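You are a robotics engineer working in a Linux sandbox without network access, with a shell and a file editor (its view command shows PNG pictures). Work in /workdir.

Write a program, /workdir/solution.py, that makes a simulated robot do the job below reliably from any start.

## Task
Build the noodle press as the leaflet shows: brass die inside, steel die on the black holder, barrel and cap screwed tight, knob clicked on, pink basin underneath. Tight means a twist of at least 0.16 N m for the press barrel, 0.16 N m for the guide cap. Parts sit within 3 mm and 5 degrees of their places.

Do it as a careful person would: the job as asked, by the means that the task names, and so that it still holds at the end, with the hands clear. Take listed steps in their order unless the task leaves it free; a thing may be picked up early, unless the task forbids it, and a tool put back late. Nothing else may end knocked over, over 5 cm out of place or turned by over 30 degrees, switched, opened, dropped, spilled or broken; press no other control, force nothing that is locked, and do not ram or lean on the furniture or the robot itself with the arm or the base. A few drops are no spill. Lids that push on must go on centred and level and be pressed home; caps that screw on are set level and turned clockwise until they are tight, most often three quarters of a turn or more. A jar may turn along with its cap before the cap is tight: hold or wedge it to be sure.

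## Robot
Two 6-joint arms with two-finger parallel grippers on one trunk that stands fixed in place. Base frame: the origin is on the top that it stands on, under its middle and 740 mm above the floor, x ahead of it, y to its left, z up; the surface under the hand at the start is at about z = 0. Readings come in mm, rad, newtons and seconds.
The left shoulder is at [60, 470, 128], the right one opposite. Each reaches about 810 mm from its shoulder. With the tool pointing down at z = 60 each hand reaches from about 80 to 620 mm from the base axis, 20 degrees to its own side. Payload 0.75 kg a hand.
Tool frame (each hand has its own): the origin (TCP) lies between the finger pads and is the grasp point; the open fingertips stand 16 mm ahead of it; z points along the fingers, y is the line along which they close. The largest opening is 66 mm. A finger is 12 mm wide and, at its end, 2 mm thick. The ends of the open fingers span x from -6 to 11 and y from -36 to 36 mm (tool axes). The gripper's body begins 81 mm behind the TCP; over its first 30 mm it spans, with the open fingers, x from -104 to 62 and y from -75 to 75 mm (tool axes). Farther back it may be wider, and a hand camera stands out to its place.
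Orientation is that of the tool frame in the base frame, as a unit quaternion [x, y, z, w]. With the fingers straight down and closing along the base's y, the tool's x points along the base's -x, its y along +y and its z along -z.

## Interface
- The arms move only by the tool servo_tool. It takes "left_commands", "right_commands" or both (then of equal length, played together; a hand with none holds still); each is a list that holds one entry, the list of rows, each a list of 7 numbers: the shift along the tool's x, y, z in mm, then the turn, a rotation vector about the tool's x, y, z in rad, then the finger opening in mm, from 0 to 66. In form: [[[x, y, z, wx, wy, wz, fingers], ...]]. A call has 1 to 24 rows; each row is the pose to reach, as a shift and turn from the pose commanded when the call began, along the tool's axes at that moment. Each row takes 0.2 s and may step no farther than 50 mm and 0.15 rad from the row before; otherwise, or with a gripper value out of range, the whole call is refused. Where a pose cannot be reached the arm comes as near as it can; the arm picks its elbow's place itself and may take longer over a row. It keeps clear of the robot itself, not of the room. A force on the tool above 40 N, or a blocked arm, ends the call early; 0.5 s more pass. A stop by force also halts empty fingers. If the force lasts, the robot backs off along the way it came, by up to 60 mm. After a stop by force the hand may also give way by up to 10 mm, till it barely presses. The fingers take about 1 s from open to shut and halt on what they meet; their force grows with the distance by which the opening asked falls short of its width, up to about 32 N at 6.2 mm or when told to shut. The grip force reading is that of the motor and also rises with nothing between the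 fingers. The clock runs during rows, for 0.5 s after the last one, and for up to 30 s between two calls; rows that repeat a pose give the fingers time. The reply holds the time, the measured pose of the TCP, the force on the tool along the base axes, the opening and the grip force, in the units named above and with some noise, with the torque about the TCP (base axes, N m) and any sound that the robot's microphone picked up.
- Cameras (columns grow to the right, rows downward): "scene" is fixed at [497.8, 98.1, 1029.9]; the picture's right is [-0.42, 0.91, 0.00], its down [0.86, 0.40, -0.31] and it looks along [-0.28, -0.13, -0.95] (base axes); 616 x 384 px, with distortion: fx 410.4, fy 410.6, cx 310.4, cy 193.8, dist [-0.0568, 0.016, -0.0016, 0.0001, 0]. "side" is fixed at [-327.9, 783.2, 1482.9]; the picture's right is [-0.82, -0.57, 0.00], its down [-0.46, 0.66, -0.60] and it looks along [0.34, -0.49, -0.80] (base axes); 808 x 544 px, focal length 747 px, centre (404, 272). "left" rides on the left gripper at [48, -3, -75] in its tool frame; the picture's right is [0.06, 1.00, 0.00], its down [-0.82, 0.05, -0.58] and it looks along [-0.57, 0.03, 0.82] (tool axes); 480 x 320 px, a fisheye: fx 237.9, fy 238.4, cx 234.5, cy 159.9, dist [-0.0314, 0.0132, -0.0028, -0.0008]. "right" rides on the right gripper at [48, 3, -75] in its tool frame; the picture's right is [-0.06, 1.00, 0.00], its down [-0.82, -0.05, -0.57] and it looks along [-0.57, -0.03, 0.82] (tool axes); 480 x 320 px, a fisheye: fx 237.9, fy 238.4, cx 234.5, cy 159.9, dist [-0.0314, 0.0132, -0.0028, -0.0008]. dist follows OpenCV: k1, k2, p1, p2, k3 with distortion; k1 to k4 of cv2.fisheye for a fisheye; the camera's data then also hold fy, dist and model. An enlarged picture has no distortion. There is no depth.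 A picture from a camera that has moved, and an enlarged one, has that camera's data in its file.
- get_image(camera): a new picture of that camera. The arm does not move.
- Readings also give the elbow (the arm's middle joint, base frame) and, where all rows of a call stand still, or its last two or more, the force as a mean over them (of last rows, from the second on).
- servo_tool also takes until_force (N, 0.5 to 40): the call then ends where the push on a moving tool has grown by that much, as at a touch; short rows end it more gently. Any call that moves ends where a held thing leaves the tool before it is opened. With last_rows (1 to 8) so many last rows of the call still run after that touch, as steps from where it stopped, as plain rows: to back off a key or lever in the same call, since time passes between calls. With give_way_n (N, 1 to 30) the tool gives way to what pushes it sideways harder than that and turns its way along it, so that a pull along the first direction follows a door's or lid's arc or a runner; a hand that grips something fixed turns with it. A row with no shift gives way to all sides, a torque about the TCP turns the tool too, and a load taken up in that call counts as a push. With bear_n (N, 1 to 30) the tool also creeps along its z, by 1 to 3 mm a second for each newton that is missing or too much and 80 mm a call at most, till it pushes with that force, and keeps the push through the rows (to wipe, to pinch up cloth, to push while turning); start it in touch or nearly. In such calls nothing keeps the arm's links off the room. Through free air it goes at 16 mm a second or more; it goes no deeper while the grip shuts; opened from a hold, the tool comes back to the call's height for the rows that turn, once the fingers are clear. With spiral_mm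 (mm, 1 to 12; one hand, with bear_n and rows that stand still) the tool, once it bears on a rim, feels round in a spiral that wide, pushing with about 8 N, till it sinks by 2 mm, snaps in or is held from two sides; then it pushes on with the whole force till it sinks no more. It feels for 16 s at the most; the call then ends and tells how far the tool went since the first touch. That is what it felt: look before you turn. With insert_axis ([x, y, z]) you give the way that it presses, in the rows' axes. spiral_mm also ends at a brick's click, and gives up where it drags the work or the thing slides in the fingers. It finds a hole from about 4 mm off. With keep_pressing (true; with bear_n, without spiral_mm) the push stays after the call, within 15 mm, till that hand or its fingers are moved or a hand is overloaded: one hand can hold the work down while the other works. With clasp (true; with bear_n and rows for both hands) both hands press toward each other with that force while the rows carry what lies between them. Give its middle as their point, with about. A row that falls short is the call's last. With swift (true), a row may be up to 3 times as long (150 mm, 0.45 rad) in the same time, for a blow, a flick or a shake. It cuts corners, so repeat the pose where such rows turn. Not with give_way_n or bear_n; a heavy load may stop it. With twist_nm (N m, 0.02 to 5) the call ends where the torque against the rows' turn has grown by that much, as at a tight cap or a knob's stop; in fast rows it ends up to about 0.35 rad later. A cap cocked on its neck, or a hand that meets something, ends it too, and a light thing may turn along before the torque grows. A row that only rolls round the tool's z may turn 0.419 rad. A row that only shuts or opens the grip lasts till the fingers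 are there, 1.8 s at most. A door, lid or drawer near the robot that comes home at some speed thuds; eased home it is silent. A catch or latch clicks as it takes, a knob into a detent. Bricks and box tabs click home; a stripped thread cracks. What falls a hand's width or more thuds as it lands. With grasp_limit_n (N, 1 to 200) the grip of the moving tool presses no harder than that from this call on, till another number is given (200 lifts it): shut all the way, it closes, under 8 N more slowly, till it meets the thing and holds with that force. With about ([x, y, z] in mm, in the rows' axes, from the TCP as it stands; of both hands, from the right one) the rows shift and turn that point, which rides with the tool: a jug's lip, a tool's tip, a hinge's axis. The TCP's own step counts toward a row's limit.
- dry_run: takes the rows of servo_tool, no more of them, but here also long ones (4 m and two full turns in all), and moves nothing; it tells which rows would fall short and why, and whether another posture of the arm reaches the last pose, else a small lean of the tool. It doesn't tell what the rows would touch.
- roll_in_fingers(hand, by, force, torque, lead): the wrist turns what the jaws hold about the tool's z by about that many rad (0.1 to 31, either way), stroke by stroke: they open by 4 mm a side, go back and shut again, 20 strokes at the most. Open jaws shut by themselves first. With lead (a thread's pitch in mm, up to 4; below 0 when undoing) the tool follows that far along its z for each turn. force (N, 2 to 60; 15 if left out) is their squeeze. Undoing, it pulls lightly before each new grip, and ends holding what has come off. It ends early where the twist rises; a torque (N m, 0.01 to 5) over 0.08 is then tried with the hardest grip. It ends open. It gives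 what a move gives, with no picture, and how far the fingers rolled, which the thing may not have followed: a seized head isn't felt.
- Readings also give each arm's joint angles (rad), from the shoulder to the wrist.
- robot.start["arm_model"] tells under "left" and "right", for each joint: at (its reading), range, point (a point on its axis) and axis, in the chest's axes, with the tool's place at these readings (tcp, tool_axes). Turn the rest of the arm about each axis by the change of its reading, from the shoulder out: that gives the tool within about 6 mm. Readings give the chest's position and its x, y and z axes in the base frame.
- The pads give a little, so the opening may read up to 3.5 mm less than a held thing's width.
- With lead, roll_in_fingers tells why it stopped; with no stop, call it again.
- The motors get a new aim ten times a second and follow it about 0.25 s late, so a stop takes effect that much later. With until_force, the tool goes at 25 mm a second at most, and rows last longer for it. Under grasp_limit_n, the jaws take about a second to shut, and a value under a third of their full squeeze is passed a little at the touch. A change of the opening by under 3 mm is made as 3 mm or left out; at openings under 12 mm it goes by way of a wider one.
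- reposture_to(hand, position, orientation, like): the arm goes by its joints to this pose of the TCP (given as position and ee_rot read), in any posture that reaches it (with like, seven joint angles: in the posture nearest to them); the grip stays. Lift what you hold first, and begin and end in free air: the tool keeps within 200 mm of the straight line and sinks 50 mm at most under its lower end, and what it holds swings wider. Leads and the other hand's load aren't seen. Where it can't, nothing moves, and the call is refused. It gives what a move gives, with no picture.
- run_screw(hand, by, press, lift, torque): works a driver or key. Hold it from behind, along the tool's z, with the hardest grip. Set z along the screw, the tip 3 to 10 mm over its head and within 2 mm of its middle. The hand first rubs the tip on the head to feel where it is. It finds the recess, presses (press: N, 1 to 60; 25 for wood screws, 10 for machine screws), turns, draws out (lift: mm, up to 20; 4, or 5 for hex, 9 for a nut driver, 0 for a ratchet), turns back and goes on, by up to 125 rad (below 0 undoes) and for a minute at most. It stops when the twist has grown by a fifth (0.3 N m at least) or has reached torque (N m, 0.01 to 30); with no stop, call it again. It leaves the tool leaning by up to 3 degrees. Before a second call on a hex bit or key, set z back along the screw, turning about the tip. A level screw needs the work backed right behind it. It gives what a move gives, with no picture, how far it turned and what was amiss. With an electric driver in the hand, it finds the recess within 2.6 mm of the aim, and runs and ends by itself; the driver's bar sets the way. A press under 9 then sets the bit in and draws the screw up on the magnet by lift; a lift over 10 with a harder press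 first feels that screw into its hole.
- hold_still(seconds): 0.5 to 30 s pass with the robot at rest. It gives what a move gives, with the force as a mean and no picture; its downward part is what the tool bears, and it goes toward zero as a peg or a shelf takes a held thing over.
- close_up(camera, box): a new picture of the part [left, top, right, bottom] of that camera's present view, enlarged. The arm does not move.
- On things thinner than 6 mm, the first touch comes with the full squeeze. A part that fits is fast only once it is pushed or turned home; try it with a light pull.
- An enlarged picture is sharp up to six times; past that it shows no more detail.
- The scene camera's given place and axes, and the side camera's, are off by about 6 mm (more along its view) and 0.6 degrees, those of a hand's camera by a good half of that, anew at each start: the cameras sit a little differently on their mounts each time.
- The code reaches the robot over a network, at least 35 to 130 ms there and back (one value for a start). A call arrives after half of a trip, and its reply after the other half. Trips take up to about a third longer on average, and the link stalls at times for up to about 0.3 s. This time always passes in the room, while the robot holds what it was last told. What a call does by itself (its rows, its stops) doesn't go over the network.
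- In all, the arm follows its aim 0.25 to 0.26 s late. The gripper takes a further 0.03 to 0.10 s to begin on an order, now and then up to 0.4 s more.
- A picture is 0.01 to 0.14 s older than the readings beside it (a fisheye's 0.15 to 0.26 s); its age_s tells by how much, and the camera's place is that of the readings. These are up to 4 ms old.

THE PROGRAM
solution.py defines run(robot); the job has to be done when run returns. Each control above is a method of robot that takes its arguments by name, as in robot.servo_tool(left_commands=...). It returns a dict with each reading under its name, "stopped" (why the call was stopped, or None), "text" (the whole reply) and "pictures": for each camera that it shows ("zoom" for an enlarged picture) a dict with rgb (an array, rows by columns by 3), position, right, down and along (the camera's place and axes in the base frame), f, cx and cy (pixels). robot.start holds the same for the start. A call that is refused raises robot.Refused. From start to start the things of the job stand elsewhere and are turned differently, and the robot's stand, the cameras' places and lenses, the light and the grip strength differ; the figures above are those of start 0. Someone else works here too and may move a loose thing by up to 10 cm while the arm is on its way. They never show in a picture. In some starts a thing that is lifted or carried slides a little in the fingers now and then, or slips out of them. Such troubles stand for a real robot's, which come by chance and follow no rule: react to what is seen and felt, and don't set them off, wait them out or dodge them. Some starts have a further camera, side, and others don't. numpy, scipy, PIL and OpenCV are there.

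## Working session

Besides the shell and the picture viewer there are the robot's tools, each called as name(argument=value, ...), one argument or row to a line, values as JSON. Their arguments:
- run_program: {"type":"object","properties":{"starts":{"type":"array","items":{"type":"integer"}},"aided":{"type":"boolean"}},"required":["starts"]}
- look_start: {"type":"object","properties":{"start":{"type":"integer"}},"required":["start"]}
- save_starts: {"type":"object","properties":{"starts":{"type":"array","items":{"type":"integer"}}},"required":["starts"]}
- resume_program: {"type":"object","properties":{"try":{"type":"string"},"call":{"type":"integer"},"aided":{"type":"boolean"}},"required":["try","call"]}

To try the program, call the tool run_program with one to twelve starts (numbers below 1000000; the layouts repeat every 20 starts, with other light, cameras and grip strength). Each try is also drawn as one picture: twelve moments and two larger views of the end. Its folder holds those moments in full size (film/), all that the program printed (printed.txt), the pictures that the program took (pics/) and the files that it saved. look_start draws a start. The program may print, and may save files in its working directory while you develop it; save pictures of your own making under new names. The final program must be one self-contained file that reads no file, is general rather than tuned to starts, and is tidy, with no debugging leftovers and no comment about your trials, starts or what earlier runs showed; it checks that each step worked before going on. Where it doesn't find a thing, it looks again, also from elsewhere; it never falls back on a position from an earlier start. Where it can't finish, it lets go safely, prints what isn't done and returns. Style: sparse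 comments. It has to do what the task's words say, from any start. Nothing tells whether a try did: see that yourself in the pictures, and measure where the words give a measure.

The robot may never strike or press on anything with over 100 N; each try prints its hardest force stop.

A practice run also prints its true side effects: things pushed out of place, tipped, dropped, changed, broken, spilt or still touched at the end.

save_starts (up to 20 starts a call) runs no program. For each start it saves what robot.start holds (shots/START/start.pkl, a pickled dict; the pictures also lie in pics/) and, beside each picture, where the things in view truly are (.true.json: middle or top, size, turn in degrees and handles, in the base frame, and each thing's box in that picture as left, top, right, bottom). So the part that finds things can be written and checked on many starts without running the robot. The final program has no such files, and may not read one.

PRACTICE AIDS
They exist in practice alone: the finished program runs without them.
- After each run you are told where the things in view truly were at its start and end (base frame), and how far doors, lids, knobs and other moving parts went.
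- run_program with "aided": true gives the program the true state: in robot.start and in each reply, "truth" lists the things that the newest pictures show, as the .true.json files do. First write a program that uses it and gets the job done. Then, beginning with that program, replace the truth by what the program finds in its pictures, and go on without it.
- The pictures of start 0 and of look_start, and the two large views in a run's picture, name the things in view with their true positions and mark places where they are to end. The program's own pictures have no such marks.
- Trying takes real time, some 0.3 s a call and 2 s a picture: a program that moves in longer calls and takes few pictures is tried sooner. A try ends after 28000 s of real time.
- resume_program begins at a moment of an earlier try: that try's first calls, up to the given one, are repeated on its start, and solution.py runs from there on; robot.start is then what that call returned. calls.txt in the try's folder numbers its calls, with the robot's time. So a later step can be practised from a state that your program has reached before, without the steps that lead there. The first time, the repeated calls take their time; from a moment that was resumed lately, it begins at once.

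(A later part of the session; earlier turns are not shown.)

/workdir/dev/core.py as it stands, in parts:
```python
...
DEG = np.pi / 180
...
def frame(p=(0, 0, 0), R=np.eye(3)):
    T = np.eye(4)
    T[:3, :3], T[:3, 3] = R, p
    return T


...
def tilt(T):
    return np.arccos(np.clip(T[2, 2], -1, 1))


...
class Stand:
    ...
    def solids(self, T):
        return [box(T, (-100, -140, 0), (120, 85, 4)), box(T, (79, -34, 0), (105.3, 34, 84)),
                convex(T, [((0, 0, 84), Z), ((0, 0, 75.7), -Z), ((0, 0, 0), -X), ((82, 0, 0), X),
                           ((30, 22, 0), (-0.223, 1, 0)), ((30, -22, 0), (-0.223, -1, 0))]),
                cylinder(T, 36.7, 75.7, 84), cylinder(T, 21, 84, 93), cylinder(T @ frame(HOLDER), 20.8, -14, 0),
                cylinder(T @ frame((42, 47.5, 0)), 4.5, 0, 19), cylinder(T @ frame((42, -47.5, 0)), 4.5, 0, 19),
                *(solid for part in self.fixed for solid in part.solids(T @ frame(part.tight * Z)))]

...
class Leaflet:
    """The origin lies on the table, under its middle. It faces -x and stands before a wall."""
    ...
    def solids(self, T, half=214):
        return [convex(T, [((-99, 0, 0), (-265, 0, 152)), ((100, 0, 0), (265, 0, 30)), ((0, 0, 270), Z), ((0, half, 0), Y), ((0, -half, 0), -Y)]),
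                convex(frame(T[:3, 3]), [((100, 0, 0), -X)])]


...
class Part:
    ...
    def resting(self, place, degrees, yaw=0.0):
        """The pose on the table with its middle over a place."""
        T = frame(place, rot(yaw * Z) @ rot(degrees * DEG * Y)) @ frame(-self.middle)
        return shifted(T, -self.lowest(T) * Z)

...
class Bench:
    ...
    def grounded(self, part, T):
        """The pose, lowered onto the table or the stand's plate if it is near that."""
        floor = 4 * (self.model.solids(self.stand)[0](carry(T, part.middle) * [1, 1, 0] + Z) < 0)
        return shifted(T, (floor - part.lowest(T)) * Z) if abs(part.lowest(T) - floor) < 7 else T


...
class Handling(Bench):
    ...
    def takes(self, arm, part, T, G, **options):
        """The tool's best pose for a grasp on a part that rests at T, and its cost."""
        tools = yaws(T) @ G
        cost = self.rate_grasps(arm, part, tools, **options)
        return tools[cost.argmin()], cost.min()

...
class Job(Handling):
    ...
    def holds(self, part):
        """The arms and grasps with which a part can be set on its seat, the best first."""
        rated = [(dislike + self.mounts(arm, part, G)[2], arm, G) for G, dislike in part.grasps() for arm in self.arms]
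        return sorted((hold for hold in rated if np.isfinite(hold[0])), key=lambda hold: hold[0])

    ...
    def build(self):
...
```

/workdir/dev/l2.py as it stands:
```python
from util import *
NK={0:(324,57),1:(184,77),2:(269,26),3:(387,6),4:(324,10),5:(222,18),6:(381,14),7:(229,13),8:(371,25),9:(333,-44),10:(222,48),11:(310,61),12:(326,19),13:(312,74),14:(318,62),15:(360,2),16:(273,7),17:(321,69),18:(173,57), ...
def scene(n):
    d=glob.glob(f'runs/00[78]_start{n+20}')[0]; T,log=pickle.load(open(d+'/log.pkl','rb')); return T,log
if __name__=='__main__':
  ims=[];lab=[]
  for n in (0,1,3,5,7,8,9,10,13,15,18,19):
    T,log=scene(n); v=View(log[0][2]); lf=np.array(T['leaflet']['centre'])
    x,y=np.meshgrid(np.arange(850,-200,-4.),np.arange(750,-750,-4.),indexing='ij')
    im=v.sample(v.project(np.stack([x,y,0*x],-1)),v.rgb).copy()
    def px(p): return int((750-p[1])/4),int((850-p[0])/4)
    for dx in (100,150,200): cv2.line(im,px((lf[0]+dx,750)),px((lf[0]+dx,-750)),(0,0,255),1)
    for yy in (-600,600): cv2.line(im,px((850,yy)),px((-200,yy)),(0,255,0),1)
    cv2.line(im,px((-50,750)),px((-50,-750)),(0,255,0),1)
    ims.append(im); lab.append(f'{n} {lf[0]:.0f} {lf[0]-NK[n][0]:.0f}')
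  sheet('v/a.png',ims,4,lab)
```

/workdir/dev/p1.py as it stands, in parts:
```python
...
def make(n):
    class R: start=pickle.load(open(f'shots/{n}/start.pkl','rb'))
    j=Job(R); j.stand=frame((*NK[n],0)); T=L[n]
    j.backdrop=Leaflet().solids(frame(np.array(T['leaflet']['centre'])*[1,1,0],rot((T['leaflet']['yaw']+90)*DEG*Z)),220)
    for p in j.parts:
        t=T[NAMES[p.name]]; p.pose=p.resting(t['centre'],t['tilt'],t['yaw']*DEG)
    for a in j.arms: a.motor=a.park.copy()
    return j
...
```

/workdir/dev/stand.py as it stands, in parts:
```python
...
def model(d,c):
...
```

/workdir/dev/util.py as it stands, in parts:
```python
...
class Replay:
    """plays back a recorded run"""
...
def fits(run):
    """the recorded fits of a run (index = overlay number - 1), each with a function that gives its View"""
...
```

View /workdir/v/a.png

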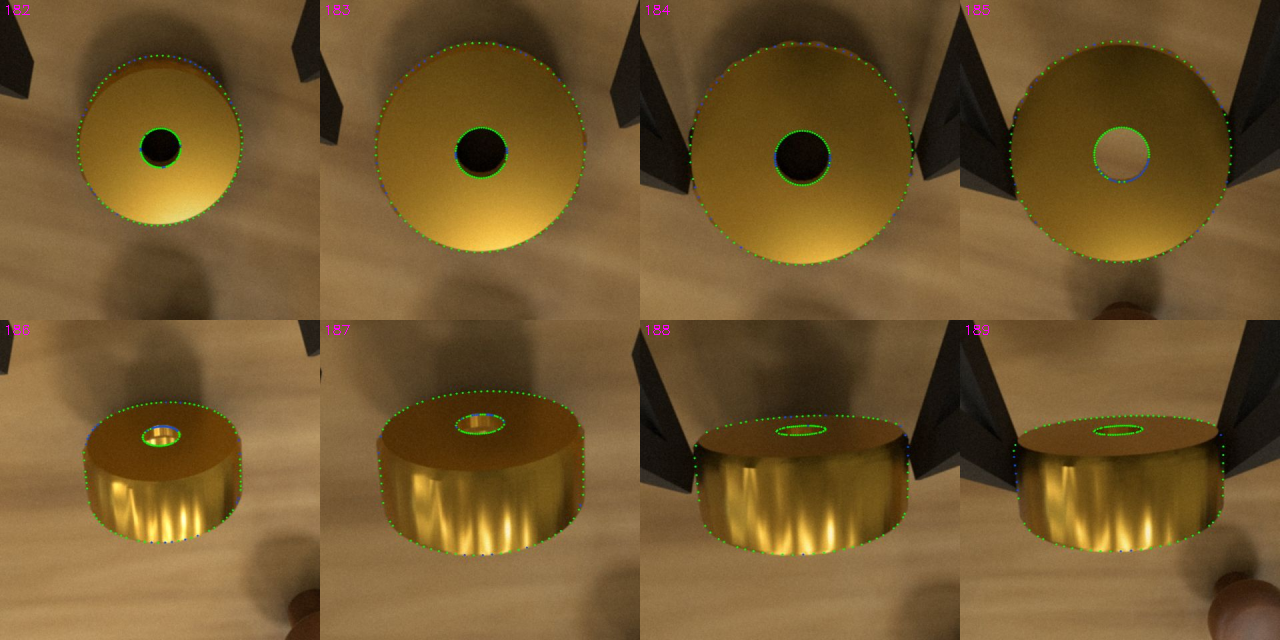

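```bash
cd /workdir && sed -n 1,75p runs/045_start225/log.txt | grep -v -E "see stand|fingers|sight" | cut -c1-150; cat dev/p1.py; cat src/d_arm.py
```

```text
41 errors right [-0.34 -0.8   0.44  0.55 -1.5   1.79] [-0.41  1.01 -0.38 -0.07 -0.19  0.  ]
41 errors left [ 0.5   0.35 -0.23 -0.26 -0.14  0.82] [ 0.08 -0.85  0.34  0.12  0.26 -0.04]
41 stand [223.14   9.7    0.  ]
47 leaflet 0.36 [483.14  91.7    0.  ] 0.00
51 recognise basin 0 0.97 [  7.04 265.48  21.97] #16
52 recognise plunger 0 0.83 [ 357.   -273.9    62.04] #17
52 recognise plunger 98 0.49 [ 401.86 -295.59   14.37] #18
52 recognise plunger 98 0.24 [ 300.4  -274.78   14.29] #19
53 recognise barrel 93 0.85 [305.46 341.03  27.15] #20
53 recognise barrel 93 0.45 [307.71 339.32  27.57] #21
53 recognise barrel 0 0.24 [309.67 344.93  42.44] #22
53 recognise barrel 180 0.31 [285.69 329.86  42.48] #23
54 recognise knob 0 0.49 [ 131.9  -313.48   17.84] #24
54 recognise knob 180 0.64 [ 136.35 -318.23   17.81] #25
54 recognise knob 90 0.34 [ 132.11 -313.3    23.  ] #26
54 recognise knob 90 0.36 [ 130.29 -316.72   23.  ] #27
54 recognise knob 65 0.41 [ 141.14 -320.45   19.28] #28
54 recognise knob 65 0.31 [ 131.81 -318.02   19.34] #29
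55 recognise cap 0 0.71 [ 223.59 -282.34   10.88] #30
55 recognise cap 180 0.46 [ 223.49 -282.13   10.39] #31
55 recognise cap 90 0.34 [ 206.83 -274.83   28.85] #32
55 recognise cap 90 0.26 [ 220.33 -280.31   28.87] #33
56 recognise steel die 0 0.39 [ 115.99 -189.63    7.5 ] #34
56 recognise steel die 180 0.27 [ 116.88 -190.22    7.57] #35
56 recognise steel die 90 0.18 [ 106.53 -182.84   20.96] #36
56 recognise steel die 90 0.30 [ 103.54 -181.67   21.  ] #37
57 recognise steel die 0 0.00 [245.   12.   11.5] #38
57 recognise steel die 180 0.00 [245.   12.   11.5] #39
57 recognise steel die 90 0.00 [245.  12.  25.] #40
57 recognise steel die 90 0.00 [245.  12.  25.] #41
58 recognise steel die 0 0.00 [ 577.53 -586.91    7.64] #42
58 recognise steel die 180 0.00 [ 580.53 -588.6     7.52] #43
58 recognise steel die 90 0.40 [ 573.49 -581.28   20.82] #44
58 recognise steel die 90 0.45 [ 552.61 -598.86   21.27] #45
59 recognise steel die 0 0.05 [315.44  60.4   11.45] #46
59 recognise steel die 180 0.08 [322.7   64.83  11.5 ] #47
59 recognise steel die 90 0.09 [321.01  61.55  24.99] #48
59 recognise steel die 90 0.24 [345.2   69.06  25.  ] #49
60 recognise brass die 0 0.73 [ 179.73 -391.73    7.09] #50
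60 recognise brass die 180 0.43 [ 181.24 -393.02    7.12] #51
60 recognise brass die 90 0.37 [ 182.66 -394.3    21.05] #52
60 recognise brass die 90 0.39 [ 173.17 -384.31   21.15] #53
62 recognise knob 0 0.66 [ 131.65 -314.86   17.89] #54
62 recognise knob 180 0.56 [ 141.31 -332.42   17.94] #55
62 recognise knob 90 0.36 [ 142.94 -340.31   22.98] #56
62 recognise knob 90 0.39 [ 128.65 -308.67   22.95] #57
62 recognise knob 65 0.46 [ 134.32 -317.47   19.5 ] #58
62 recognise knob 65 0.41 [ 131.88 -315.22   19.47] #59
63 recognise knob 0 0.00 [ 545. -156.   18.] #60
63 recognise knob 180 0.00 [ 545. -156.   18.] #61
63 recognise knob 90 0.00 [ 545. -156.   23.] #62
63 recognise knob 90 0.00 [ 545. -156.   23.] #63
63 recognise knob 65 0.00 [ 545.   -156.     19.39] #64
63 recognise knob 65 0.00 [ 545.   -156.     19.39] #65
64 recognise steel die 0 0.00 [ 119.  -189.     7.5] #66
64 recognise steel die 180 0.00 [ 116.64 -198.24    7.5 ] #67
64 recognise steel die 90 0.00 [ 119. -189.   21.] #68
64 recognise steel die 90 0.00 [ 119. -189.   21.] #69
# offline planner check on all layouts
from util import *
from l2 import NK
import time
from multiprocessing import Pool
from r1 import NAMES
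NK.update({0:(322,62),1:(171,60),2:(267,10),3:(369,11),4:(318,9),5:(220,10),6:(370,10),7:(220,12),8:(369,9),9:(319,-40),10:(217,60),19:(317,10)})
L=pickle.load(open('dev/layouts.pkl','rb'))
def make(n):
    class R: start=pickle.load(open(f'shots/{n}/start.pkl','rb'))
    j=Job(R); j.stand=frame((*NK[n],0)); T=L[n]
    j.backdrop=Leaflet().solids(frame(np.array(T['leaflet']['centre'])*[1,1,0],rot((T['leaflet']['yaw']+90)*DEG*Z)),220)
    for p in j.parts:
        t=T[NAMES[p.name]]; p.pose=p.resting(t['centre'],t['tilt'],t['yaw']*DEG)
    for a in j.arms: a.motor=a.park.copy()
    return j
def one(n):
    j=make(n); row=[]; t=time.time()
    for p in j.parts:
        holds=j.holds(p); h=j.best_hold(p,p.pose,holds)
        if h:
            c=[x[0] for x in holds if x[1] is h[0] and x[2] is h[1]][0]
            row.append(f"{h[0].side[0]}{180-tilt(h[1])/DEG:3.0f} {j.takes(h[0],p,p.pose,h[1])[1]:.1f}+{c:.1f}")
        else: row.append(f"NONE {len(holds):3d}   ")
        p.pose=j.stand@frame(p.seat); p.mounted=True
        if p.tight:
            try: a,G,f,l,_=j.plan_strokes(p); row.append(f"[{a.side[0]}{180-tilt(G)/DEG:2.0f} {(f-l)/DEG:3.0f}]")
            except Trouble: row.append("[NONE]")
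            p.pose=j.stand@frame(p.tight*Z); j.model.fixed.append(p)
    return f"{n:2d} "+" | ".join(row)+f" {time.time()-t:.0f}s"
if __name__=='__main__':
    with Pool(2) as P: print("\n".join(P.map(one,[int(a) for a in sys.argv[1:]] or range(20),1)))
# ---------------------------------------------------------------- arms

DOWN, TIP = np.diag([-1.0, 1, -1]), np.array([4, 0, 16.0])
LOW = np.array([-0.95, -1.75, 0.5, -2.95, 0.25, -2.95])
HIGH = np.array([1.315, 1.18, 3.0, 2.95, 2.15, 2.95])
# Each joint's dead band (rad): unloaded, and for each N m that it bears; its sag under the arm and under a load.
FRICTION, BINDING = np.array([4.7, 2.6, 3.5, 3.2, 2.6, 5.6]) / 1000, np.array([0, 1.12, 1.12, 1, 1, 0]) / 1000
SAG, GIVE = np.array([0, 2.3, 2.1, 6, 6, 0]) / 1000, np.array([0, 6, 6, 20, 20, 20]) / 1000


def attitude(yaw, lean=0.0, side=0.0):
    """Fingers down, leaning toward the heading yaw; the camera looks that way too."""
    return rot(yaw * Z) @ rot(-lean * Y) @ rot(side * X) @ DOWN


def spin(axis, a):
    return Rotation.from_rotvec(np.multiply.outer(np.ravel(a), axis)).as_matrix().reshape(np.shape(a) + (3, 3))


def forward(q):
    """The tool's poses and the elbow's places, from the shoulder."""
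    upper = spin(Z, q[..., 0]) @ spin(Y, q[..., 1])
    fore = upper @ spin(Y, q[..., 2])
    elbow = upper @ [59.55, 0, 300]
    T = np.tile(np.eye(4), q.shape[:-1] + (1, 1))
    T[..., :3, :3] = fore @ spin(Z, q[..., 3]) @ spin(Y, q[..., 4]) @ spin(Z, q[..., 5])
    T[..., :3, 3] = elbow + 300 * fore[..., 2] + 199.7 * T[..., :3, 2]
    return T, elbow


def backward(T):
    """The joint angles; out of reach the elbow comes out straight."""
    x, y, z = np.moveaxis(T[..., :3, 3] - 199.7 * T[..., :3, 2], -1, 0)
    upper, kink = np.hypot(59.55, 300), np.arctan2(59.55, 300)
    bend = np.arccos(np.clip((x * x + y * y + z * z - upper ** 2 - 300 ** 2) / (600 * upper), -1, 1))
    waist = np.arctan2(y, x)
    shoulder = np.arctan2(np.hypot(x, y), z) - np.arctan2(300 * np.sin(bend), upper + 300 * np.cos(bend)) - kink
    M = np.swapaxes(spin(Z, waist) @ spin(Y, shoulder + bend + kink), -1, -2) @ T[..., :3, :3]
    return np.stack([waist, shoulder, bend + kink, np.arctan2(M[..., 1, 2], M[..., 0, 2]),
                     np.arccos(np.clip(M[..., 2, 2], -1, 1)), np.arctan2(M[..., 2, 1], -M[..., 2, 0])], -1)


def between(A, B, n):
    d, w = B[:3, 3] - A[:3, 3], rotvec(B @ inv(A))
    return np.array([frame(A[:3, 3] + k * d, rot(k * w) @ A[:3, :3]) for k in np.arange(1, n + 1) / n])


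def gap(A, B):
    return np.linalg.norm(B[:3, 3] - A[:3, 3]), np.linalg.norm(rotvec(B @ inv(A)))


def hand_balls(width):
    """Balls (x, y, z, radius) that cover the hand."""
    balls = []
    for z in (16, 8, 0, -10, -22, -36, -50, -64):
        k = 16 - z
        balls += [(x, s * (width / 2 + y), z, 1 + k / 14) for s in (1, -1) for x in (-1.2 - 0.36 * k, 4, 9.6 + 0.2 * k) for y in (0.1 * k, 2 + 0.44 * k)]
    balls += [(x, y, z, 20) for x in (-18, 18) for y in np.linspace(-62, 62, 6) for z in (-92, -112)]
    balls += [(x, y, z, 20) for x in (-50, -76, -102) for y in (-15, 15) for z in (-110, -135)]
    balls += [(52, 0, -79, 18), (45, 0, -105, 22)] + [(0, 0, z, 42) for z in (-140, -170, -200)]
    return np.array(balls)


class Arm:
    """Poses and joint angles are the true ones, as the camera has calibrated them, unless named motor."""

    def __init__(self, robot, side):
        self.robot, self.side = robot, side
        self.shoulder = np.array([60, 470 if side == "left" else -470, 128.0])
        self.errors, self.trim, self.sightings, self.base_doubt = np.zeros(21), np.eye(4), [], 15
        self.read(robot.start)
        self.aim, self.opening, self.held, self.holding = self.motor_pose, 66.0, None, None
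        self.usual = self.motor
        self.park = backward(frame((240, -0.04 * self.shoulder[1], 172), DOWN))
        self.bias, self.adrift = np.zeros(6), True
        camera = camera_frame(robot.start["pictures"][side])
        self.given_mount = frame((48, -2.9 * np.sign(self.shoulder[1]), -74.6), (inv(self.motor_pose) @ camera)[:3, :3])
        self.camera_shift = (camera - self.motor_pose @ self.given_mount)[:3, 3]
        self.before, self.snags = None, []
        self.mount, self.knows_fingers, self.heard_snap = self.given_mount, False, False

    def read(self, reply):
        self.reply, self.width = reply, reply[self.side + "_gripper_width"]
        self.motor_pose = frame(reply[self.side + "_position"], Rotation.from_quat(reply[self.side + "_ee_rot"]).as_matrix())
        self.motor = backward(shifted(self.motor_pose, -self.shoulder))

    def corrected(self, motor, errors):
        return motor + errors[:6] + errors[6:12] * (motor - self.usual)

    def motor_for(self, q):
        return (q - self.errors[:6] + self.errors[6:12] * self.usual) / (1 + self.errors[6:12])

    def room(self, q):
        """How far a posture keeps from the joints' limits."""
        motor = self.motor_for(q) * [-np.sign(self.shoulder[1]), 1, 1, 1, 1, 1]
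        return np.minimum(motor - LOW, HIGH - motor).min(-1)

    def wariness(self, q):
        """How near each posture comes to those in which something went wrong."""
        return sum(np.maximum(0, 1 - np.abs(q - snag).max(-1) / 0.4) for snag in self.snags) + np.zeros(q.shape[:-1])

    def base(self):
        return self.trim @ frame(self.shoulder + self.errors[12:15])

    def flange(self):
        return frame(self.errors[15:18], rot(self.errors[18:]))

    def pose_at(self, q):
        return self.base() @ forward(q)[0] @ self.flange()

    def joints_for(self, T):
        return backward(inv(self.base()) @ T @ inv(self.flange()))

    @property
    def joints(self):
        return self.corrected(self.motor, self.errors)

    @property
    def pose(self):
        return self.pose_at(self.joints)

    @property
    def foot(self):
        """Where the held part's foot is."""
        return carry(self.pose, self.holding[:3, 3])

    @property
    def twist(self):
        """The torque with which the hand turns clockwise, seen from above."""
        return self.reply[self.side + "_moment"][2]

    @property
    def parked(self):
        return np.abs(self.joints - self.park).max() < 0.15

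    def bearing(self, P):
        return np.arctan2(*(P - self.shoulder)[1::-1])

    def solid(self):
        T, elbow = forward(self.joints)
        wrist = carry(T, -199.7 * Z)
        centres = carry(self.base(), np.vstack([np.linspace(0 * Z, elbow, 6), np.linspace(elbow, wrist, 7), np.linspace(wrist, T[:3, 3], 4)]))
        radii = np.r_[np.full(13, 60), 70, 125, 100, 50]
        return lambda P: (np.linalg.norm(P[..., None, :] - centres, axis=-1) - radii).min(-1)

    # --- seeing

    def view(self, pic):
        motor = backward(shifted(camera_frame(pic) @ inv(self.given_mount), -self.shoulder - self.camera_shift))
        tool = self.pose_at(self.corrected(motor, self.errors))
        view = View(pic, tool @ self.mount, tool, Fingers(self.width).shape(tool))
        view.camera = self
        self.motor = view.motor = motor
        return view

    def look(self):
        return self.view(self.robot.get_image(camera=self.side)["pictures"][self.side])

    def zoom(self, view, P, radius):
        return self.view(close_up(self.robot, self.side, view, P, np.clip(radius * view.scale(P), 40, 158) * np.ones(2)))

    def find_fingers(self, pic):
        """Measures where the camera sits on the hand."""
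        view, fingers = View(pic, self.given_mount), Fingers(self.width)
        T = slide(view, fingers, ORIGIN, (), 8)[0]
        T, share, _ = fit([view], fingers, T, [4, 4, 5, 0.004, 0.004, 0.004], [6, 5, 3, 2, 1, 0.5], prior=ORIGIN)
        note("fingers", self.side, share, T[:3, 3])
        if share > 0.8:
            self.mount, self.knows_fingers = inv(T) @ self.given_mount, True

    def calibrate(self, view, seen, stand):
        """Fits the arm's errors to all views of the stand so far; what is left of the last is trimmed off."""
        doubt = np.linalg.inv(seen.information + np.diag(np.repeat([30, 0.1], 3) ** -2.0))
        weight = np.linalg.cholesky(np.linalg.inv(doubt + np.diag(np.repeat([0.4, 0.002], 3) ** 2))).T
        self.sightings.append((view.motor, inv(seen.pose) @ view.T, weight))
        left = self.refit(stand)
        local = np.diag(np.repeat([2, 0.003], 3) ** 2)
        x = -local @ np.linalg.solve(local + doubt, left)
        self.trim = shifted(turned(ORIGIN, x[3:], carry(stand, Stand.middle)), x[:3])

    def refit(self, stand):
        motors, cameras, weights = map(np.array, zip(*self.sightings))
        cameras = stand @ cameras
        spread = np.repeat([0.04, 0.008, self.base_doubt, 0.8, 0.004], [6, 6, 3, 3, 3])
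        spread[14] = 1.5

        def misses(x):
            e = x * spread
            T = frame(self.shoulder + e[12:15]) @ forward(self.corrected(motors, e))[0] @ frame(e[15:18], rot(e[18:])) @ self.mount
            turn = Rotation.from_matrix(T[:, :3, :3] @ np.swapaxes(cameras[:, :3, :3], 1, 2)).as_rotvec()
            return np.hstack([(T - cameras)[:, :3, 3] + np.cross(turn, carry(stand, Stand.middle) - cameras[:, :3, 3]), turn])

        def misfit(x):
            return np.r_[(weights @ misses(x)[..., None]).ravel(), x]

        x = self.errors / spread
        for step in range(4):
            r = misfit(x)
            J = np.stack([(misfit(x + 1e-4 * e) - r) / 1e-4 for e in np.eye(len(x))], 1)
            w = 1 / (1 + (r / 4) ** 2) if step and len(motors) > 4 else np.ones(len(r))
            x = x - np.linalg.solve((J.T * w) @ J, (J.T * w) @ r)
        self.errors, self.trim = x * spread, np.eye(4)
        return misses(x)[-1]

    # --- moving

    def band(self, motor):
        """The middle and the half-width of the commands that leave the joints at rest."""
        T, elbow = forward(motor[..., None, :] + np.eye(7, 6) * 1e-4)
        own = elbow[..., 2] + 1.5 * T[..., 2, 3] - 210 * T[..., 2, 2]
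        load = self.held.mass * (T[..., 2, :] @ self.holding @ np.r_[self.held.middle, 1]) if self.held else 0 * own
        own, load = (98.1 * (height[..., 6:] - height[..., :6]) for height in (own, load))
        return motor + self.bias - SAG * own - GIVE * load, FRICTION + BINDING * np.abs(own + load)

    def motor_poses(self, motor):
        return frame(self.shoulder) @ forward(np.array(motor))[0]

    def rezero(self):
        """Sets the commanded pose outright: rows are relative to it, and it isn't told."""
        aim = self.motor_poses(self.band(self.motor)[0])
        try:
            self.read(self.robot.reposture_to(hand=self.side, position=aim[:3, 3].tolist(), like=self.reply[self.side + "_joint angles"],
                                              orientation=Rotation.from_matrix(aim[:3, :3]).as_quat().tolist()))
        except self.robot.Refused:
            return
        self.aim, self.adrift = self.motor_pose if self.reply["stopped"] else aim, False

    def send(self, aims, opening=None, **options):
        """Plays motor poses as rows. Returns why the call was stopped, or None."""
        self.opening = self.opening if opening is None else float(opening)
        far, angle = gap(self.aim, aims[0])
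        aims = [*between(self.aim, aims[0], int(max(far / 45, angle / 0.14)) + 1), *aims[1:]][:24]
        rows = [[*map(float, D[:3, 3]), *map(float, rotvec(D)), self.opening] for D in inv(self.aim) @ np.array(aims)]
        before = self.motor_pose
        try:
            self.read(self.robot.servo_tool(**{self.side + "_commands": [rows]}, **options))
        except self.robot.Refused as refusal:
            raise Trouble(f"a move was refused: {refusal}") from refusal
        text = self.reply["text"]
        stopped = self.reply["stopped"] or ("out of reach" if "out of reach" in text else None)
        self.heard_snap |= "snap" in text or "click" in text
        if stopped:
            self.aim, self.adrift = self.motor_pose, True
        elif "bear_n" in options:
            self.aim, self.adrift = shifted(self.aim, (self.motor_pose - before)[:3, 3]), True
        else:
            self.aim = aims[-1]
        if self.held and self.opening == 0 and ("left the tool" in text or self.width < self.held.across - 7):
            part, self.held = self.held, None
            part.last = carry(self.pose @ self.holding, part.middle)
            raise Trouble(f"the {part.name} slipped out of the fingers")
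        return stopped

    def follow(self, path, rest=True, **options):
        """Follows joint angles row by row, leading each joint by its friction."""
        if self.adrift:
            self.rezero()
        motors = self.motor_for(np.array(path))
        middles, halves = self.band(motors)
        push, pushes = np.zeros(6), []
        for step in np.diff([self.motor, *motors], axis=0):
            push = np.clip(push + step / 0.0015, -1, 1)
            pushes.append(push)
        aims = list(middles + halves * pushes)
        aims = list(self.motor_poses(aims + [aims[-1], aims[-1], middles[-1]] if rest else aims))
        while aims:
            stopped = self.send(aims[:22], **options)
            if stopped:
                return stopped
            aims = aims[22:]

    def paced(self, corners, step=30):
        """Rows along straight lines in joint space, with a soft start and end."""
        dense = np.vstack([np.linspace(a, b, 40) for a, b in zip(corners, corners[1:])])
        T = forward(dense)[0]
        turn = Rotation.from_matrix(T[1:, :3, :3] @ np.swapaxes(T[:-1, :3, :3], 1, 2)).magnitude()
        cost = np.max([np.linalg.norm(np.diff(T[:, :3, 3], axis=0), axis=1) / step, turn / 0.105,
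                       np.abs(np.diff(dense, axis=0)).max(1) / 0.14], axis=0)
        s = np.r_[0, np.cumsum(cost + 1e-9)]
        n = int(s[-1]) + 3
        speed = np.minimum(1, np.minimum(np.arange(n) + 1, n - np.arange(n)) / 2.5)
        at = np.cumsum(speed) / speed.sum() * s[-1]
        return np.stack([np.interp(at, s, column) for column in dense.T], 1)

    def straight(self, T, step=12, **options):
        far, angle = gap(self.pose, T)
        path = self.joints_for(between(self.pose, T, int(max(far / step, angle / 0.07)) + 1))
        if self.room(path).min() < -0.12 or np.abs(np.diff([self.joints, *path], axis=0)).max() > 0.6:
            raise Trouble(f"the {self.side} arm can't reach that far")
        return self.follow(path, **options)

    def move(self, T, step=12):
        stopped = self.straight(T, step)
        if stopped:
            raise Trouble(f"the {self.side} arm was stopped: {stopped}")

    def bear(self, force, rows, **options):
        """Creeps down till the hand pushes with a force."""
        return self.send([self.aim] * rows, bear_n=force, insert_axis=[*map(float, -self.pose[2, :3])], **options)

    def settle(self, T, point, across, height, tries=8):
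        """Steps up to a pose till a point of the tool's frame is in its place. The wrist takes the last steps."""
        for _ in range(tries):
            miss, angle = carry(T, point) - carry(self.pose, point), gap(self.pose, T)[1]
            aside = np.hypot(*miss[:2])
            if aside < across and abs(miss[2]) < height and angle < 0.025:
                break
            if aside < 2.2 and abs(miss[2]) < height and angle < 0.016:
                J = ((self.pose_at(self.joints + 1e-4 * np.eye(6)[3:5]) - self.pose) @ np.r_[point, 1])[:, :2] / 1e-4
                step = np.linalg.solve(J @ J.T + 900 * np.eye(2), J @ miss[:2])
                goal = self.joints + np.r_[0, 0, 0, step, 0]
                stopped = self.follow([goal])
            else:
                goal = self.joints_for(T)
                stopped = self.straight(T)
            self.bias = np.clip(self.bias + 0.4 * (goal - self.joints), -0.006, 0.006)
            if stopped:
                raise Trouble(f"the {self.side} arm was stopped: {stopped}")

    def grip(self, opening, **options):
        self.send([self.aim] * 2, opening, **options)

    def clearances(self, q, solids, balls):
        """How far each of the hand's balls, and eight along the forearm, stay from the solids at each posture."""
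        T, elbow = forward(q)
        P = balls[:, :3] @ np.swapaxes(T[..., :3, :3], -1, -2) + T[..., None, :3, 3]
        k = np.linspace(0, 1, 9)[1:, None]
        wrist = T[..., :3, 3] - 199.7 * T[..., :3, 2]
        P = np.concatenate([P, elbow[..., None, :] * k + wrist[..., None, :] * (1 - k)], -2)
        return distance(solids, carry(self.base(), P)) - np.r_[balls[:, 3], np.full(8, 42)]

    def clearance(self, q, solids):
        balls = hand_balls(max(self.width, self.opening))
        if self.held:
            load = self.held.balls()
            balls = np.vstack([balls, np.c_[carry(self.holding, load[:, :3]), load[:, 3]]])
        return self.clearances(q, solids, balls).min(-1)

    def raised(self, q, height):
        T = shifted(self.pose_at(q), height * Z)
        wrist = carry(T, -199.7 * Z) - self.shoulder
        inward = max(0, np.hypot(*wrist[:2]) - np.sqrt(max(590 ** 2 - wrist[2] ** 2, 0)))
        return self.joints_for(shifted(T, -inward * unit(wrist * [1, 1, 0])))

    def route(self, goal, solids):
        """The shortest way by joints, lifted at either end as need be, that keeps well clear."""
        start, ways = self.joints, []
        for a, b in [(0, 0), *((a, b) for a in (0, 50, 120, 200, 300) for b in (0, 50, 120, 200, 300) if a or b)]:
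            corners = [start, self.raised(start, a), self.raised(goal, b), goal]
            if self.room(np.array(corners[1:3])).min() > min(self.room(start), 0) - 0.02:
                ways.append(self.paced(corners))
        ends = self.clearance(np.array([start, goal]), solids)
        best = None
        for way in sorted(ways, key=len):
            P = self.pose_at(np.array([start, *way]))[:, :3, 3]
            wanted = np.minimum(25, np.minimum(ends[0] + 0.3 * np.linalg.norm(P - P[0], axis=1), ends[1] + 0.3 * np.linalg.norm(P - P[-1], axis=1)))
            lack = (wanted[1:] - self.clearance(way, solids)).max()
            if best is None or lack < best[0]:
                best = lack, way
            if lack < 2:
                break
        if best is None or best[0] > 14:
            raise Trouble(f"the {self.side} arm has no clear way")
        return best[1]

    def go(self, goal, solids):
        way = self.route(goal, solids)
        self.trim, self.bias = np.eye(4), np.zeros(6)
        stopped = self.follow(way)
        if stopped:
            raise Trouble(f"the {self.side} arm was stopped: {stopped}")

    def retreat(self, solids):
        """Draws the empty hand back by the way that gains the most room."""
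        inward = unit((self.shoulder - self.pose[:3, 3]) * [1, 1, 0])
        shifts = [far * unit(lift * Z + draw * inward - self.pose[:3, 2]) for far in (25, 50) for lift in (0, 1) for draw in (0, 0.4, 1)]
        ways = [self.joints_for(between(self.pose, shifted(self.pose, d), 5)) for d in shifts]
        ways = [way for way in ways if self.room(way).min() > min(0, self.room(self.joints)) - 0.02]
        if ways:
            self.follow(max(ways, key=lambda way: np.minimum(self.clearance(way, solids), 25).sum()))

    def viewpoints(self, P, far, solids, leans=(0, 0.25, 0.5), sides=(0,)):
        """Clear postures from which the camera sees a point, just below the fingertips."""
        R = np.array([attitude(self.bearing(P) + a, b, c) for a in np.arange(-2.4, 2.5, 0.3) for b in leans for c in sides])
        T = np.tile(np.eye(4), (len(R), 1, 1))
        T[:, :3, :3], T[:, :3, 3] = R, P - R @ (self.mount[:3, 3] + far * np.array([-0.33, 0, 0.944]))
        q = self.joints_for(T)
        q = q[(self.room(q) > 0.03) & (self.wariness(q) < 0.5)]
        return q[self.clearance(q, solids) > 20] if len(q) else q
```

```bash
cd /workdir && sed -n 76,130p runs/045_start225/log.txt | grep -v -E "see stand|fingers|sight" | cut -c1-150; cat > dev/p6.py <<'E'
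from p1 import *
j=make(5)
j.stand=frame((223,9.7,0))
j.backdrop=Leaflet().solids(frame((483,91.7,0)),220)
for p in j.parts[:5]:
    p.pose=j.stand@frame(p.seat); p.mounted=True
    if p.tight: p.pose=j.stand@frame(p.tight*Z); j.model.fixed.append(p)
cap,knob=j.parts[5:]
cap.pose=cap.resting((223.6,-282.3,0),0); knob.pose=knob.resting((131.6,-314,0),0)
for c,a,G in j.holds(cap):
    print(a.side[0], round(np.degrees(np.arctan2(-G[0,2],-G[2,2]))), round(c,2), round(j.takes(a,cap,cap.pose,G)[1],2))
E
cd /workdir && python dev/p6.py | head -60 | paste - - - - -
```

```text
65 recognise steel die 0 0.13 [312.11 -96.49  11.22] #70
65 recognise steel die 180 0.13 [ 318.9  -100.36   11.42] #71
65 recognise steel die 90 0.07 [302.28 -87.52  24.88] #72
65 recognise steel die 90 0.12 [303.35 -83.89  24.99] #73
66 recognise steel die 0 0.00 [269.  -48.   11.5] #74
66 recognise steel die 180 0.00 [269.  -48.   11.5] #75
66 recognise steel die 90 0.00 [269. -48.  25.] #76
66 recognise steel die 90 0.00 [269. -48.  25.] #77
70 recognise knob 0 0.87 [ 128.7  -311.33   12.45] #78
70 recognise knob 0 0.87 [ 128.71 -311.33   12.45] #79
70 recognise knob 180 0.68 [ 128.4  -311.27   28.15] #80
70 recognise knob 90 0.50 [ 122.01 -304.8    21.15] #81
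70 recognise knob 90 0.57 [ 134.06 -316.14   20.88] #82
70 recognise knob 65 0.61 [ 126.21 -306.12   15.95] #83
70 recognise knob 65 0.44 [ 133.4  -316.14   19.79] #84
73 recognise steel die 0 0.69 [ 112.35 -185.72    2.36] #85
73 recognise steel die 0 0.68 [ 112.33 -186.26    3.18] #86
73 recognise steel die 180 0.38 [ 112.38 -185.7     6.14] #87
73 recognise steel die 90 0.30 [ 116.54 -196.6    25.07] #88
73 recognise steel die 90 0.24 [ 115.67 -197.24   19.07] #89
73 PLAN basin left 34.09 20
77 measure basin 0.18 [ -9.11 -23.16  -1.39] [ 0.23 -0.18  0.  ] #90
77 TROUBLE the basin is not where it should be
78 TRUTH {'name': 'noodle basin', 'centre': [-54.0, 302.0, 24.0], 'yaw': -146.0, 'tilt': 0, 'foot_top_z': [0.0, 47.0]}
81 recognise basin 0 0.97 [-49.63 302.58  22.69] #91
81 SHIFT basin left [140.  240.   -0.5] 0.00
84 measure basin 0.99 [-1.44 -0.72  0.32] [0.01 0.11 0.  ] #92
87 measure basin 0.93 [0.14 0.05 0.77] [-0.09 -0.13 -0.  ] #93
90 measure basin 0.98 [-0.81  0.24 -0.48] [-0.03  0.67 -0.  ] #94
91 gripped 4.00 29.20 [0.51 0.3  0.47]
94 measure basin 0.85 [ 0.93  2.34 -1.36] [ 1.47  0.86 -0.  ] #95
100 PLAN basin left 19.65 20
103 measure basin 0.97 [ 2.32 -2.29 -0.95] [ 0.41  0.04 -0.  ] #96
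106 measure basin 0.95 [-0.41 -0.09  0.21] [-0.08 -0.03  0.  ] #97
109 measure basin 0.95 [-0.42 -0.14  0.76] [-0.11 -0.15  0.  ] #98
110 gripped 4.40 28.80 [ 0.1  -1.61 -0.61]
113 measure basin 0.47 [ 4.08 -0.98  0.35] [ 0.6   0.29 -0.  ] #99
114 measure basin 0.46 [ 6.42 -1.58  2.73] [-1.22 -3.85 -0.02] #100
115 measure basin 0.88 [5.03 0.91 9.14] [ 5.13 -1.26 -0.03] #101
119 measure basin 0.89 [0.12 0.24 0.13] [ 0.41 -0.24 -0.  ] #103
124 measure basin 0.82 [ 0.03 -0.02 -0.35] [0.2  0.28 0.  ] #105
124 off [-14.66  -0.55   0.72] 0.62
130 measure basin 0.83 [-0.13 -0.07 -0.52] [ 0.18  0.25 -0.  ] #107
130 off [ 0.56 -0.13 -1.11] 0.79
134 measure basin 0.82 [-0.05 -0.05  0.52] [-0.43  0.07  0.  ] #109
134 GATE 3 False [-0.33 -2.38  0.21] 0.93 [1.0, 0.6, 2.3]
137 measure basin 0.86 [-0.1   0.04 -0.05] [ 0.   0.1 -0. ] #111
137 off [-0.52 -2.19  0.03] 0.93
143 measure basin 0.85 [ 0.07 -0.1   0.22] [-0.37  0.33 -0.  ] #113
l -20 0.5 inf	l -25 0.54 inf	r -20 0.57 inf	l -30 0.59 inf	r -25 0.62 inf
r -30 0.67 inf	l -35 0.72 inf	r -35 0.74 inf	l -15 0.79 inf	r -15 0.86 inf
l -40 0.89 inf	r -40 0.9 inf	r -45 1.08 inf	l -10 1.08 inf	l -45 1.09 inf
r -10 1.15 inf	l -5 1.36 inf	r -5 1.41 0.07	l 0 1.53 inf	l 5 1.69 inf
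l 10 1.73 inf	l 15 1.76 inf	l 20 1.79 inf	l 25 1.83 inf	r 10 1.86 0.05
r 15 1.88 0.05	r 5 1.89 0.04	l 30 1.9 inf	r 20 1.9 0.04	r 25 1.94 0.03
r 30 1.98 0.01	l 35 2.07 inf	r 35 2.09 0.0	l 40 2.25 inf	r 40 2.25 0.37
l -50 2.27 inf	r -50 2.28 inf	l 45 2.42 inf	r 45 2.42 1.74	l -55 2.49 inf
r -55 2.49 2.03	l 50 2.59 inf	r 50 2.6 inf	r -60 2.67 inf	l -60 2.68 inf
l 55 2.77 inf	r 55 2.77 inf	l 60 2.94 inf	r 60 2.95 inf	
```

```bash
cd /workdir && cat dev/util.py | head -60; grep -n "cap" runs/045_start225/log.txt | sed -n 1,8p | cut -c1-140; cat >> dev/p6.py <<'E'
F=fits('045_start225')
print(type(F), len(F))
E
python dev/p6.py | tail -1; cat dev/hooks.py
```

```text
import sys,glob,pickle,json; sys.path.insert(0,'/workdir/dev')
from core import *
np.set_printoptions(suppress=True,linewidth=200,precision=2)
def overlay(view,model,T,others=(),k=1,crop=None,flip=False,size=None):
    E=visible_edges(view,model,T,others); im=view.rgb
    if crop:
        c=view.project(carry(T,model.middle)); h=crop*view.scale(carry(T,model.middle)); k=size/(2*h); o=c-h
        im=cv2.warpAffine(im,np.array([[k,0,-o[0]*k],[0,k,-o[1]*k]]),(size,size),flags=cv2.INTER_CUBIC)
    else: o=np.zeros(2)-.5+.5/k; im=cv2.resize(im,None,fx=k,fy=k,interpolation=cv2.INTER_CUBIC)
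    im=np.ascontiguousarray(im)
    if len(E):
        sc=view.scale(carry(T,model.middle))
        P,uv,n,off,f=seek_edges(view,E,T,max(2,.8*sc))
        for u,g,ok in zip(uv,off,f):
            cv2.circle(im,tuple(int(round(x*8)) for x in (u-o)*k),8,(0,255,0) if ((ok>0)&(abs(g)<max(.9,.3*sc))).any() else (0,80,255),-1,cv2.LINE_AA,3)
    return im[::-1,::-1] if flip else im
def sheet(path,ims,cols,labels=None):
    h=max(i.shape[0] for i in ims); w=max(i.shape[1] for i in ims); rows=(len(ims)+cols-1)//cols
    M=np.zeros((rows*h,cols*w,3),np.uint8)
    for k,i in enumerate(ims):
        i=np.ascontiguousarray(i).copy()
        if labels: cv2.putText(i,str(labels[k]),(3,14),0,0.45,(255,0,255),1)
        M[k//cols*h:k//cols*h+i.shape[0],k%cols*w:k%cols*w+i.shape[1]]=i
    cv2.imwrite(path,M[...,::-1])
def loadpic(path):
    d=json.load(open(path+'.json')); d={k:(np.array(v) if isinstance(v,list) else v) for k,v in d.items()}
    d['rgb']=cv2.imread(path+'.png')[...,::-1].copy(); return d
class Replay:
    """plays back a recorded run"""
    class Refused(Exception): pass
    def __init__(s,d):
        s.d=d; s.log=pickle.load(open(d+'/calls.pkl','rb')); s.files=sorted(glob.glob(d+'/pics/*.png'),key=lambda f:(int(f.split('/')[-1].split('_')[0]),f)); s.n=0
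        s.start=s.log[0][2]
        for k,p in s.start['pictures'].items(): p['rgb']=cv2.imread(f'{d}/pics/000_{k}.png')[...,::-1].copy()
        s.files=[f for f in s.files if '/000_' not in f]; i=0
        for name,kw,r in s.log[1:]:
            if isinstance(r,dict):
                for k,p in r['pictures'].items(): p['file']=s.files[i]; i+=1
    def reply(s,n):
        r=s.log[n][2]
        if isinstance(r,str): raise s.Refused(r)
        return {**r,'pictures':{k:{**p,'rgb':cv2.imread(p['file'])[...,::-1].copy()} for k,p in r['pictures'].items()}}
    def __getattr__(s,name):
        def call(**kw):
            s.n+=1
            if s.n>=len(s.log) or s.log[s.n][0]!=name: raise SystemExit(f'replay ends at {s.n} {name}')
            return s.reply(s.n)
        return call

def fits(run):
    """the recorded fits of a run (index = overlay number - 1), each with a function that gives its View"""
    d='/workdir/runs/'+run; F=pickle.load(open(d+'/fits.pkl','rb')); R=Replay(d)
    pics=[p for _,_,r in R.log if isinstance(r,dict) for p in r['pictures'].values() if 'file' in p]
    for f in F:
        def view(f=f):
            file=f['pic'].get('file') or [p['file'] for p in pics if all(np.array_equal(p[k],f['pic'][k]) for k in ('position','along','cx','cy','f'))][-1]
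            return View({**f['pic'],'rgb':cv2.imread(file)[...,::-1].copy()},f['T'],f['tool'],Fingers(f['width']).shape(f['tool']) if f['tool'] is not None else ())
        f['view']=view
    return F
36:55 recognise cap 0 0.71 [ 223.59 -282.34   10.88] #30
37:55 recognise cap 180 0.46 [ 223.49 -282.13   10.39] #31
38:55 recognise cap 90 0.34 [ 206.83 -274.83   28.85] #32
39:55 recognise cap 90 0.26 [ 220.33 -280.31   28.87] #33
250:381 SHIFT cap right [ 229.5 -240.    29. ] 90.00
251:385 measure cap 0.85 [-0.31  0.57  1.91] [-0.29  0.72 -0.  ] #182
252:388 measure cap 0.87 [-0.02 -0.1  -0.34] [-0.39  0.49 -0.  ] #183
253:391 measure cap 0.85 [-0.2  -0.06  0.19] [-0.07  0.4  -0.  ] #184
<class 'list'> 1864

import pickle, time
np.set_printoptions(suppress=True, linewidth=200, precision=2)
NAMES = dict(zip(("basin", "steel die", "brass die", "barrel", "plunger", "cap", "knob"), ("noodle basin", "coarse die", "fine die", "press barrel", "press plunger", "guide cap", "wooden knob")))
DEV = {}
def dev_overlay(view, model, T, others=()):
    E = visible_edges(view, model, T, others); im = view.rgb.copy()
    if len(E):
        sc = view.scale(carry(T, model.middle)); P, uv, n, off, f = seek_edges(view, E, T, max(2, .8 * sc))
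        for u, g, ok in zip(uv, off, f): cv2.circle(im, tuple(int(round(x * 8)) for x in u), 8, (0, 255, 0) if ((ok > 0) & (abs(g) < max(.9, .3 * sc))).any() else (0, 80, 255), -1, cv2.LINE_AA, 3)
    return im[::-1, ::-1] if view.tool is not None else im
def note(*a, show=None):
    n = len(DEV["robot"].log) - 1
    if "log" not in DEV: DEV["log"] = open("log.txt", "w"); DEV["k"] = 0
    txt = " ".join(f"{x:.2f}" if isinstance(x, (float, np.floating)) else str(x) for x in a)
    if show is not None:
        v, m, T, o = show
        DEV.setdefault("fits", []).append(dict(n=n, kind=a[0], name=getattr(m, "name", "stand"), pic={k: x for k, x in v.pic.items() if k != "rgb"}, T=v.T, tool=v.tool, width=getattr(v.camera, "width", 0), pose=T, args=a[1:], held=getattr(getattr(v.camera, "held", None), "name", None), fixed=[p.name for p in getattr(m, "fixed", [])]))
        DEV["k"] += 1; cv2.imwrite(f"o{DEV['k']:04d}.jpg", dev_overlay(*show)[..., ::-1], [1, 80]); txt += f" #{DEV['k']}"
    print(n, txt, file=DEV["log"], flush=True)
def said(r): return " / ".join(l for l in r["text"].split("\n") if not l.startswith(("t:", "left_", "right_", "chest", "left joints", "right joints", "stops so far")))[:300]
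def truth(*names):
    for t in DEV["robot"].get_image(camera="scene").get("truth", []):
        if any(n in t["name"] for n in names): note("TRUTH", {k: v for k, v in t.items() if k not in ("size", "box")})
class Recorder:
    def __init__(s, robot):
        s.robot, s.start, s.Refused = robot, robot.start, robot.Refused
        s.log = [("start", {}, s.strip(robot.start))]
    def strip(s, r): return {**r, "pictures": {k: {a: b for a, b in p.items() if a != "rgb"} for k, p in r.get("pictures", {}).items()}}
    def __getattr__(s, name):
        def call(**kw):
            try: r = getattr(s.robot, name)(**kw)
            except s.Refused as e:
                s.log.append((name, kw, str(e))); raise
            s.log.append((name, kw, s.strip(r)))
            if name == "servo_tool" and said(r).strip(" /"): note("  >>", r["stopped"], said(r))
            return r
        return call
_run = run
def run(robot):
    r = DEV["robot"] = Recorder(robot); t = time.process_time()
    try: _run(r)
    except Exception as e:
        import traceback
        print("CRASH", repr(e)[:300], [f"{f.name}:{f.lineno}" for f in traceback.extract_tb(e.__traceback__)][-5:])
    finally:
        note("END cpu", time.process_time() - t)
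        pickle.dump(r.log, open("calls.pkl", "wb")); pickle.dump(DEV.get("fits"), open("fits.pkl", "wb"))
```

```bash
cd /workdir && cat > dev/p6.py <<'E'
from p1 import *
j=make(5)
j.stand=frame((223,9.7,0))
j.backdrop=Leaflet().solids(frame((483,91.7,0)),220)
for p in j.parts[:5]:
    p.pose=j.stand@frame(p.seat); p.mounted=True
    if p.tight: p.pose=j.stand@frame(p.tight*Z); j.model.fixed.append(p)
cap,knob=j.parts[5:]
F=fits('045_start225')
for k,f in enumerate(F[:190]):
    if f['name']=='cap' and k!=30 and k!=31 and k!=32: print(k+1,f['n'],f['kind'],f['pose'][:3,3],tilt(f['pose'])/DEG, f['args'][:3])
cap.pose=j.grounded(cap,F[29]['pose']); knob.pose=j.grounded(knob,F[77]['pose'])
print(cap.pose, tilt(knob.pose)/DEG)
for c,a,G in j.holds(cap):
    t=j.takes(a,cap,cap.pose,G)[1]
    if np.isfinite(t): print(a.side[0], round(np.degrees(np.arctan2(G[0,2],-G[2,2]))), round(c,2), round(t,2))
E
python dev/p6.py
```

```text
30 55 recognise [ 223.66 -282.38    0.38] 0.4508706843060808 ('cap', 0, np.float64(0.7106766832504919))
182 385 measure [ 223.22 -281.87    2.13] 0.6237355074973829 ('cap', 0.8549704998810793, array([-0.31,  0.57,  1.91]))
183 388 measure [ 223.17 -281.95    1.79] 0.629117105422373 ('cap', 0.8722892672442367, array([-0.02, -0.1 , -0.34]))
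184 391 measure [ 222.98 -281.95    1.98] 0.4079133324605809 ('cap', 0.8515306546928316, array([-0.2 , -0.06,  0.19]))
185 396 measure [ 223.98 -282.39   53.25] 1.956716708613458 ('cap', 0.7524507504326183, array([ 0.55,  0.07, -0.58]))
186 407 measure [ 227.84 -241.55   31.31] 89.77897301157299 ('cap', 0.7267279565437478, array([-2.16, -0.78,  2.33]))
187 410 measure [ 228.21 -242.03   31.55] 89.81649553858746 ('cap', 0.8380462501312181, array([ 0.37, -0.46,  0.23]))
188 413 measure [ 228.4  -242.33   32.17] 90.40515166260177 ('cap', 0.8995156531811335, array([ 0.19, -0.28,  0.51]))
189 417 measure [ 227.84 -243.83   81.59] 90.53877266077613 ('cap', 0.8978052350610174, array([ 0.01,  0.16, -1.08]))
[[   1.      0.     -0.01  223.66]
 [   0.      1.      0.   -282.38]
 [   0.01   -0.      1.      0.22]
 [   0.      0.      0.      1.  ]] 0.5696584010730184
r 15 0.86 0.34
r 10 1.15 0.23
r 5 1.41 0.07
r -10 1.86 0.05
r -15 1.88 0.05
r -5 1.89 0.05
r -20 1.9 0.04
r -25 1.94 0.03
r -30 1.98 0.02
r -35 2.09 0.0
r -40 2.25 0.33
r 50 2.28 0.88
r -45 2.42 1.69
r 55 2.49 1.92
```

```bash
cd /workdir && awk '$1>73 && $1<404' runs/045_start225/log.txt | grep -E "knob|cap|TROUBLE|SHIFT|PLAN|DONE" | cut -c1-150; sed -n '/def fetch/,/no way to bring/p' solution.py | head -30
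```

```text
77 TROUBLE the basin is not where it should be
81 SHIFT basin left [140.  240.   -0.5] 0.00
100 PLAN basin left 19.65 20
149 DONE basin
150 PLAN steel die right 25.00 27
194 DONE steel die
195 PLAN brass die right 25.00 50
200 measure knob 0.95 [ 1.13 -3.05 -3.04] [-0.03 -0.01 -0.  ] #133
229 DONE brass die
230 PLAN barrel left 80.00 79
330 DONE barrel
331 PLAN plunger right 25.00 74
380 DONE plunger
381 SHIFT cap right [ 229.5 -240.    29. ] 90.00
385 measure cap 0.85 [-0.31  0.57  1.91] [-0.29  0.72 -0.  ] #182
388 measure cap 0.87 [-0.02 -0.1  -0.34] [-0.39  0.49 -0.  ] #183
391 measure cap 0.85 [-0.2  -0.06  0.19] [-0.07  0.4  -0.  ] #184
396 measure cap 0.75 [ 0.55  0.07 -0.58] [-1.26  1.5   0.  ] #185
403 PLAN cap right 45.00 49
    def fetch(self, part):
        """Takes a part up in a way that can set it on; moves it or its neighbours first if need be."""
        for _ in range(5):
            holds = self.holds(part)
            hold = self.best_hold(part, part.pose, holds)
            if hold:
                note("PLAN", part.name, hold[0].side, 180 - tilt(hold[1]) / DEG, len(holds))
                self.pick(hold[0], part, hold[1])
                return hold[0]
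            good = [hold for hold in holds if hold[0] < holds[0][0] + 1.3]
            handy = (T for T in self.rests(part) if self.best_hold(part, T, good))
            righter = (T for T in self.rests(part) if tilt(T) < tilt(part.pose) - 0.5)
            if self.shift(part, chain(handy, righter)):
                continue
            crowded = part.pose if holds else self.stand @ frame(part.seat)
            others = [other for other in self.parts if other is not part and not other.mounted and gap(other.pose, crowded)[0] < 220]
            if not any(self.shift(other, [T for T in self.rests(other) if gap(T, crowded)[0] > 230])
                       for other in sorted(others, key=lambda other: gap(other.pose, crowded)[0])):
                break
        raise Trouble(f"no way to bring the {part.name} to its place")
```

```bash
cd /workdir && cat > dev/r2.py <<'E'
# replay RUN up to a call number, then drop into a function
from util import *
import core
def replay(run, upto):
    R=Replay('/workdir/runs/'+run)
    class Stop(BaseException): pass
    class Rb:
        start=R.start; Refused=Replay.Refused
        def __getattr__(s,name):
            def call(**kw):
                while R.log[R.n+1][0]=='get_image' and R.log[R.n+1][1].get('camera')=='scene' and not (name=='get_image' and kw.get('camera')=='scene'): R.n+=1
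                if R.n>=upto: raise Stop
                return getattr(R,name)(**kw)
            return call
    j=Job(Rb())
    try: j.build()
    except Stop: pass
    return j
E
grep -n "def note\|def truth\|NAMES\|DEV" dev/core.py | head; cat dev/build.sh
```

```text
1900:                note("TROUBLE", trouble); truth(NAMES[part.name]); print(len(DEV["robot"].log), trouble)
1912:            note("DONE", part.name); truth(NAMES[part.name])
1931:def note(*a, **k): pass
#!/bin/sh
# build.sh [extra dev files]: concatenates src into solution.py, with the dev hooks
cd /workdir; (cat src/*.py; echo; echo "def note(*a, **k): pass") > dev/core.py; cat src/*.py "$@" dev/hooks.py > solution.py
```

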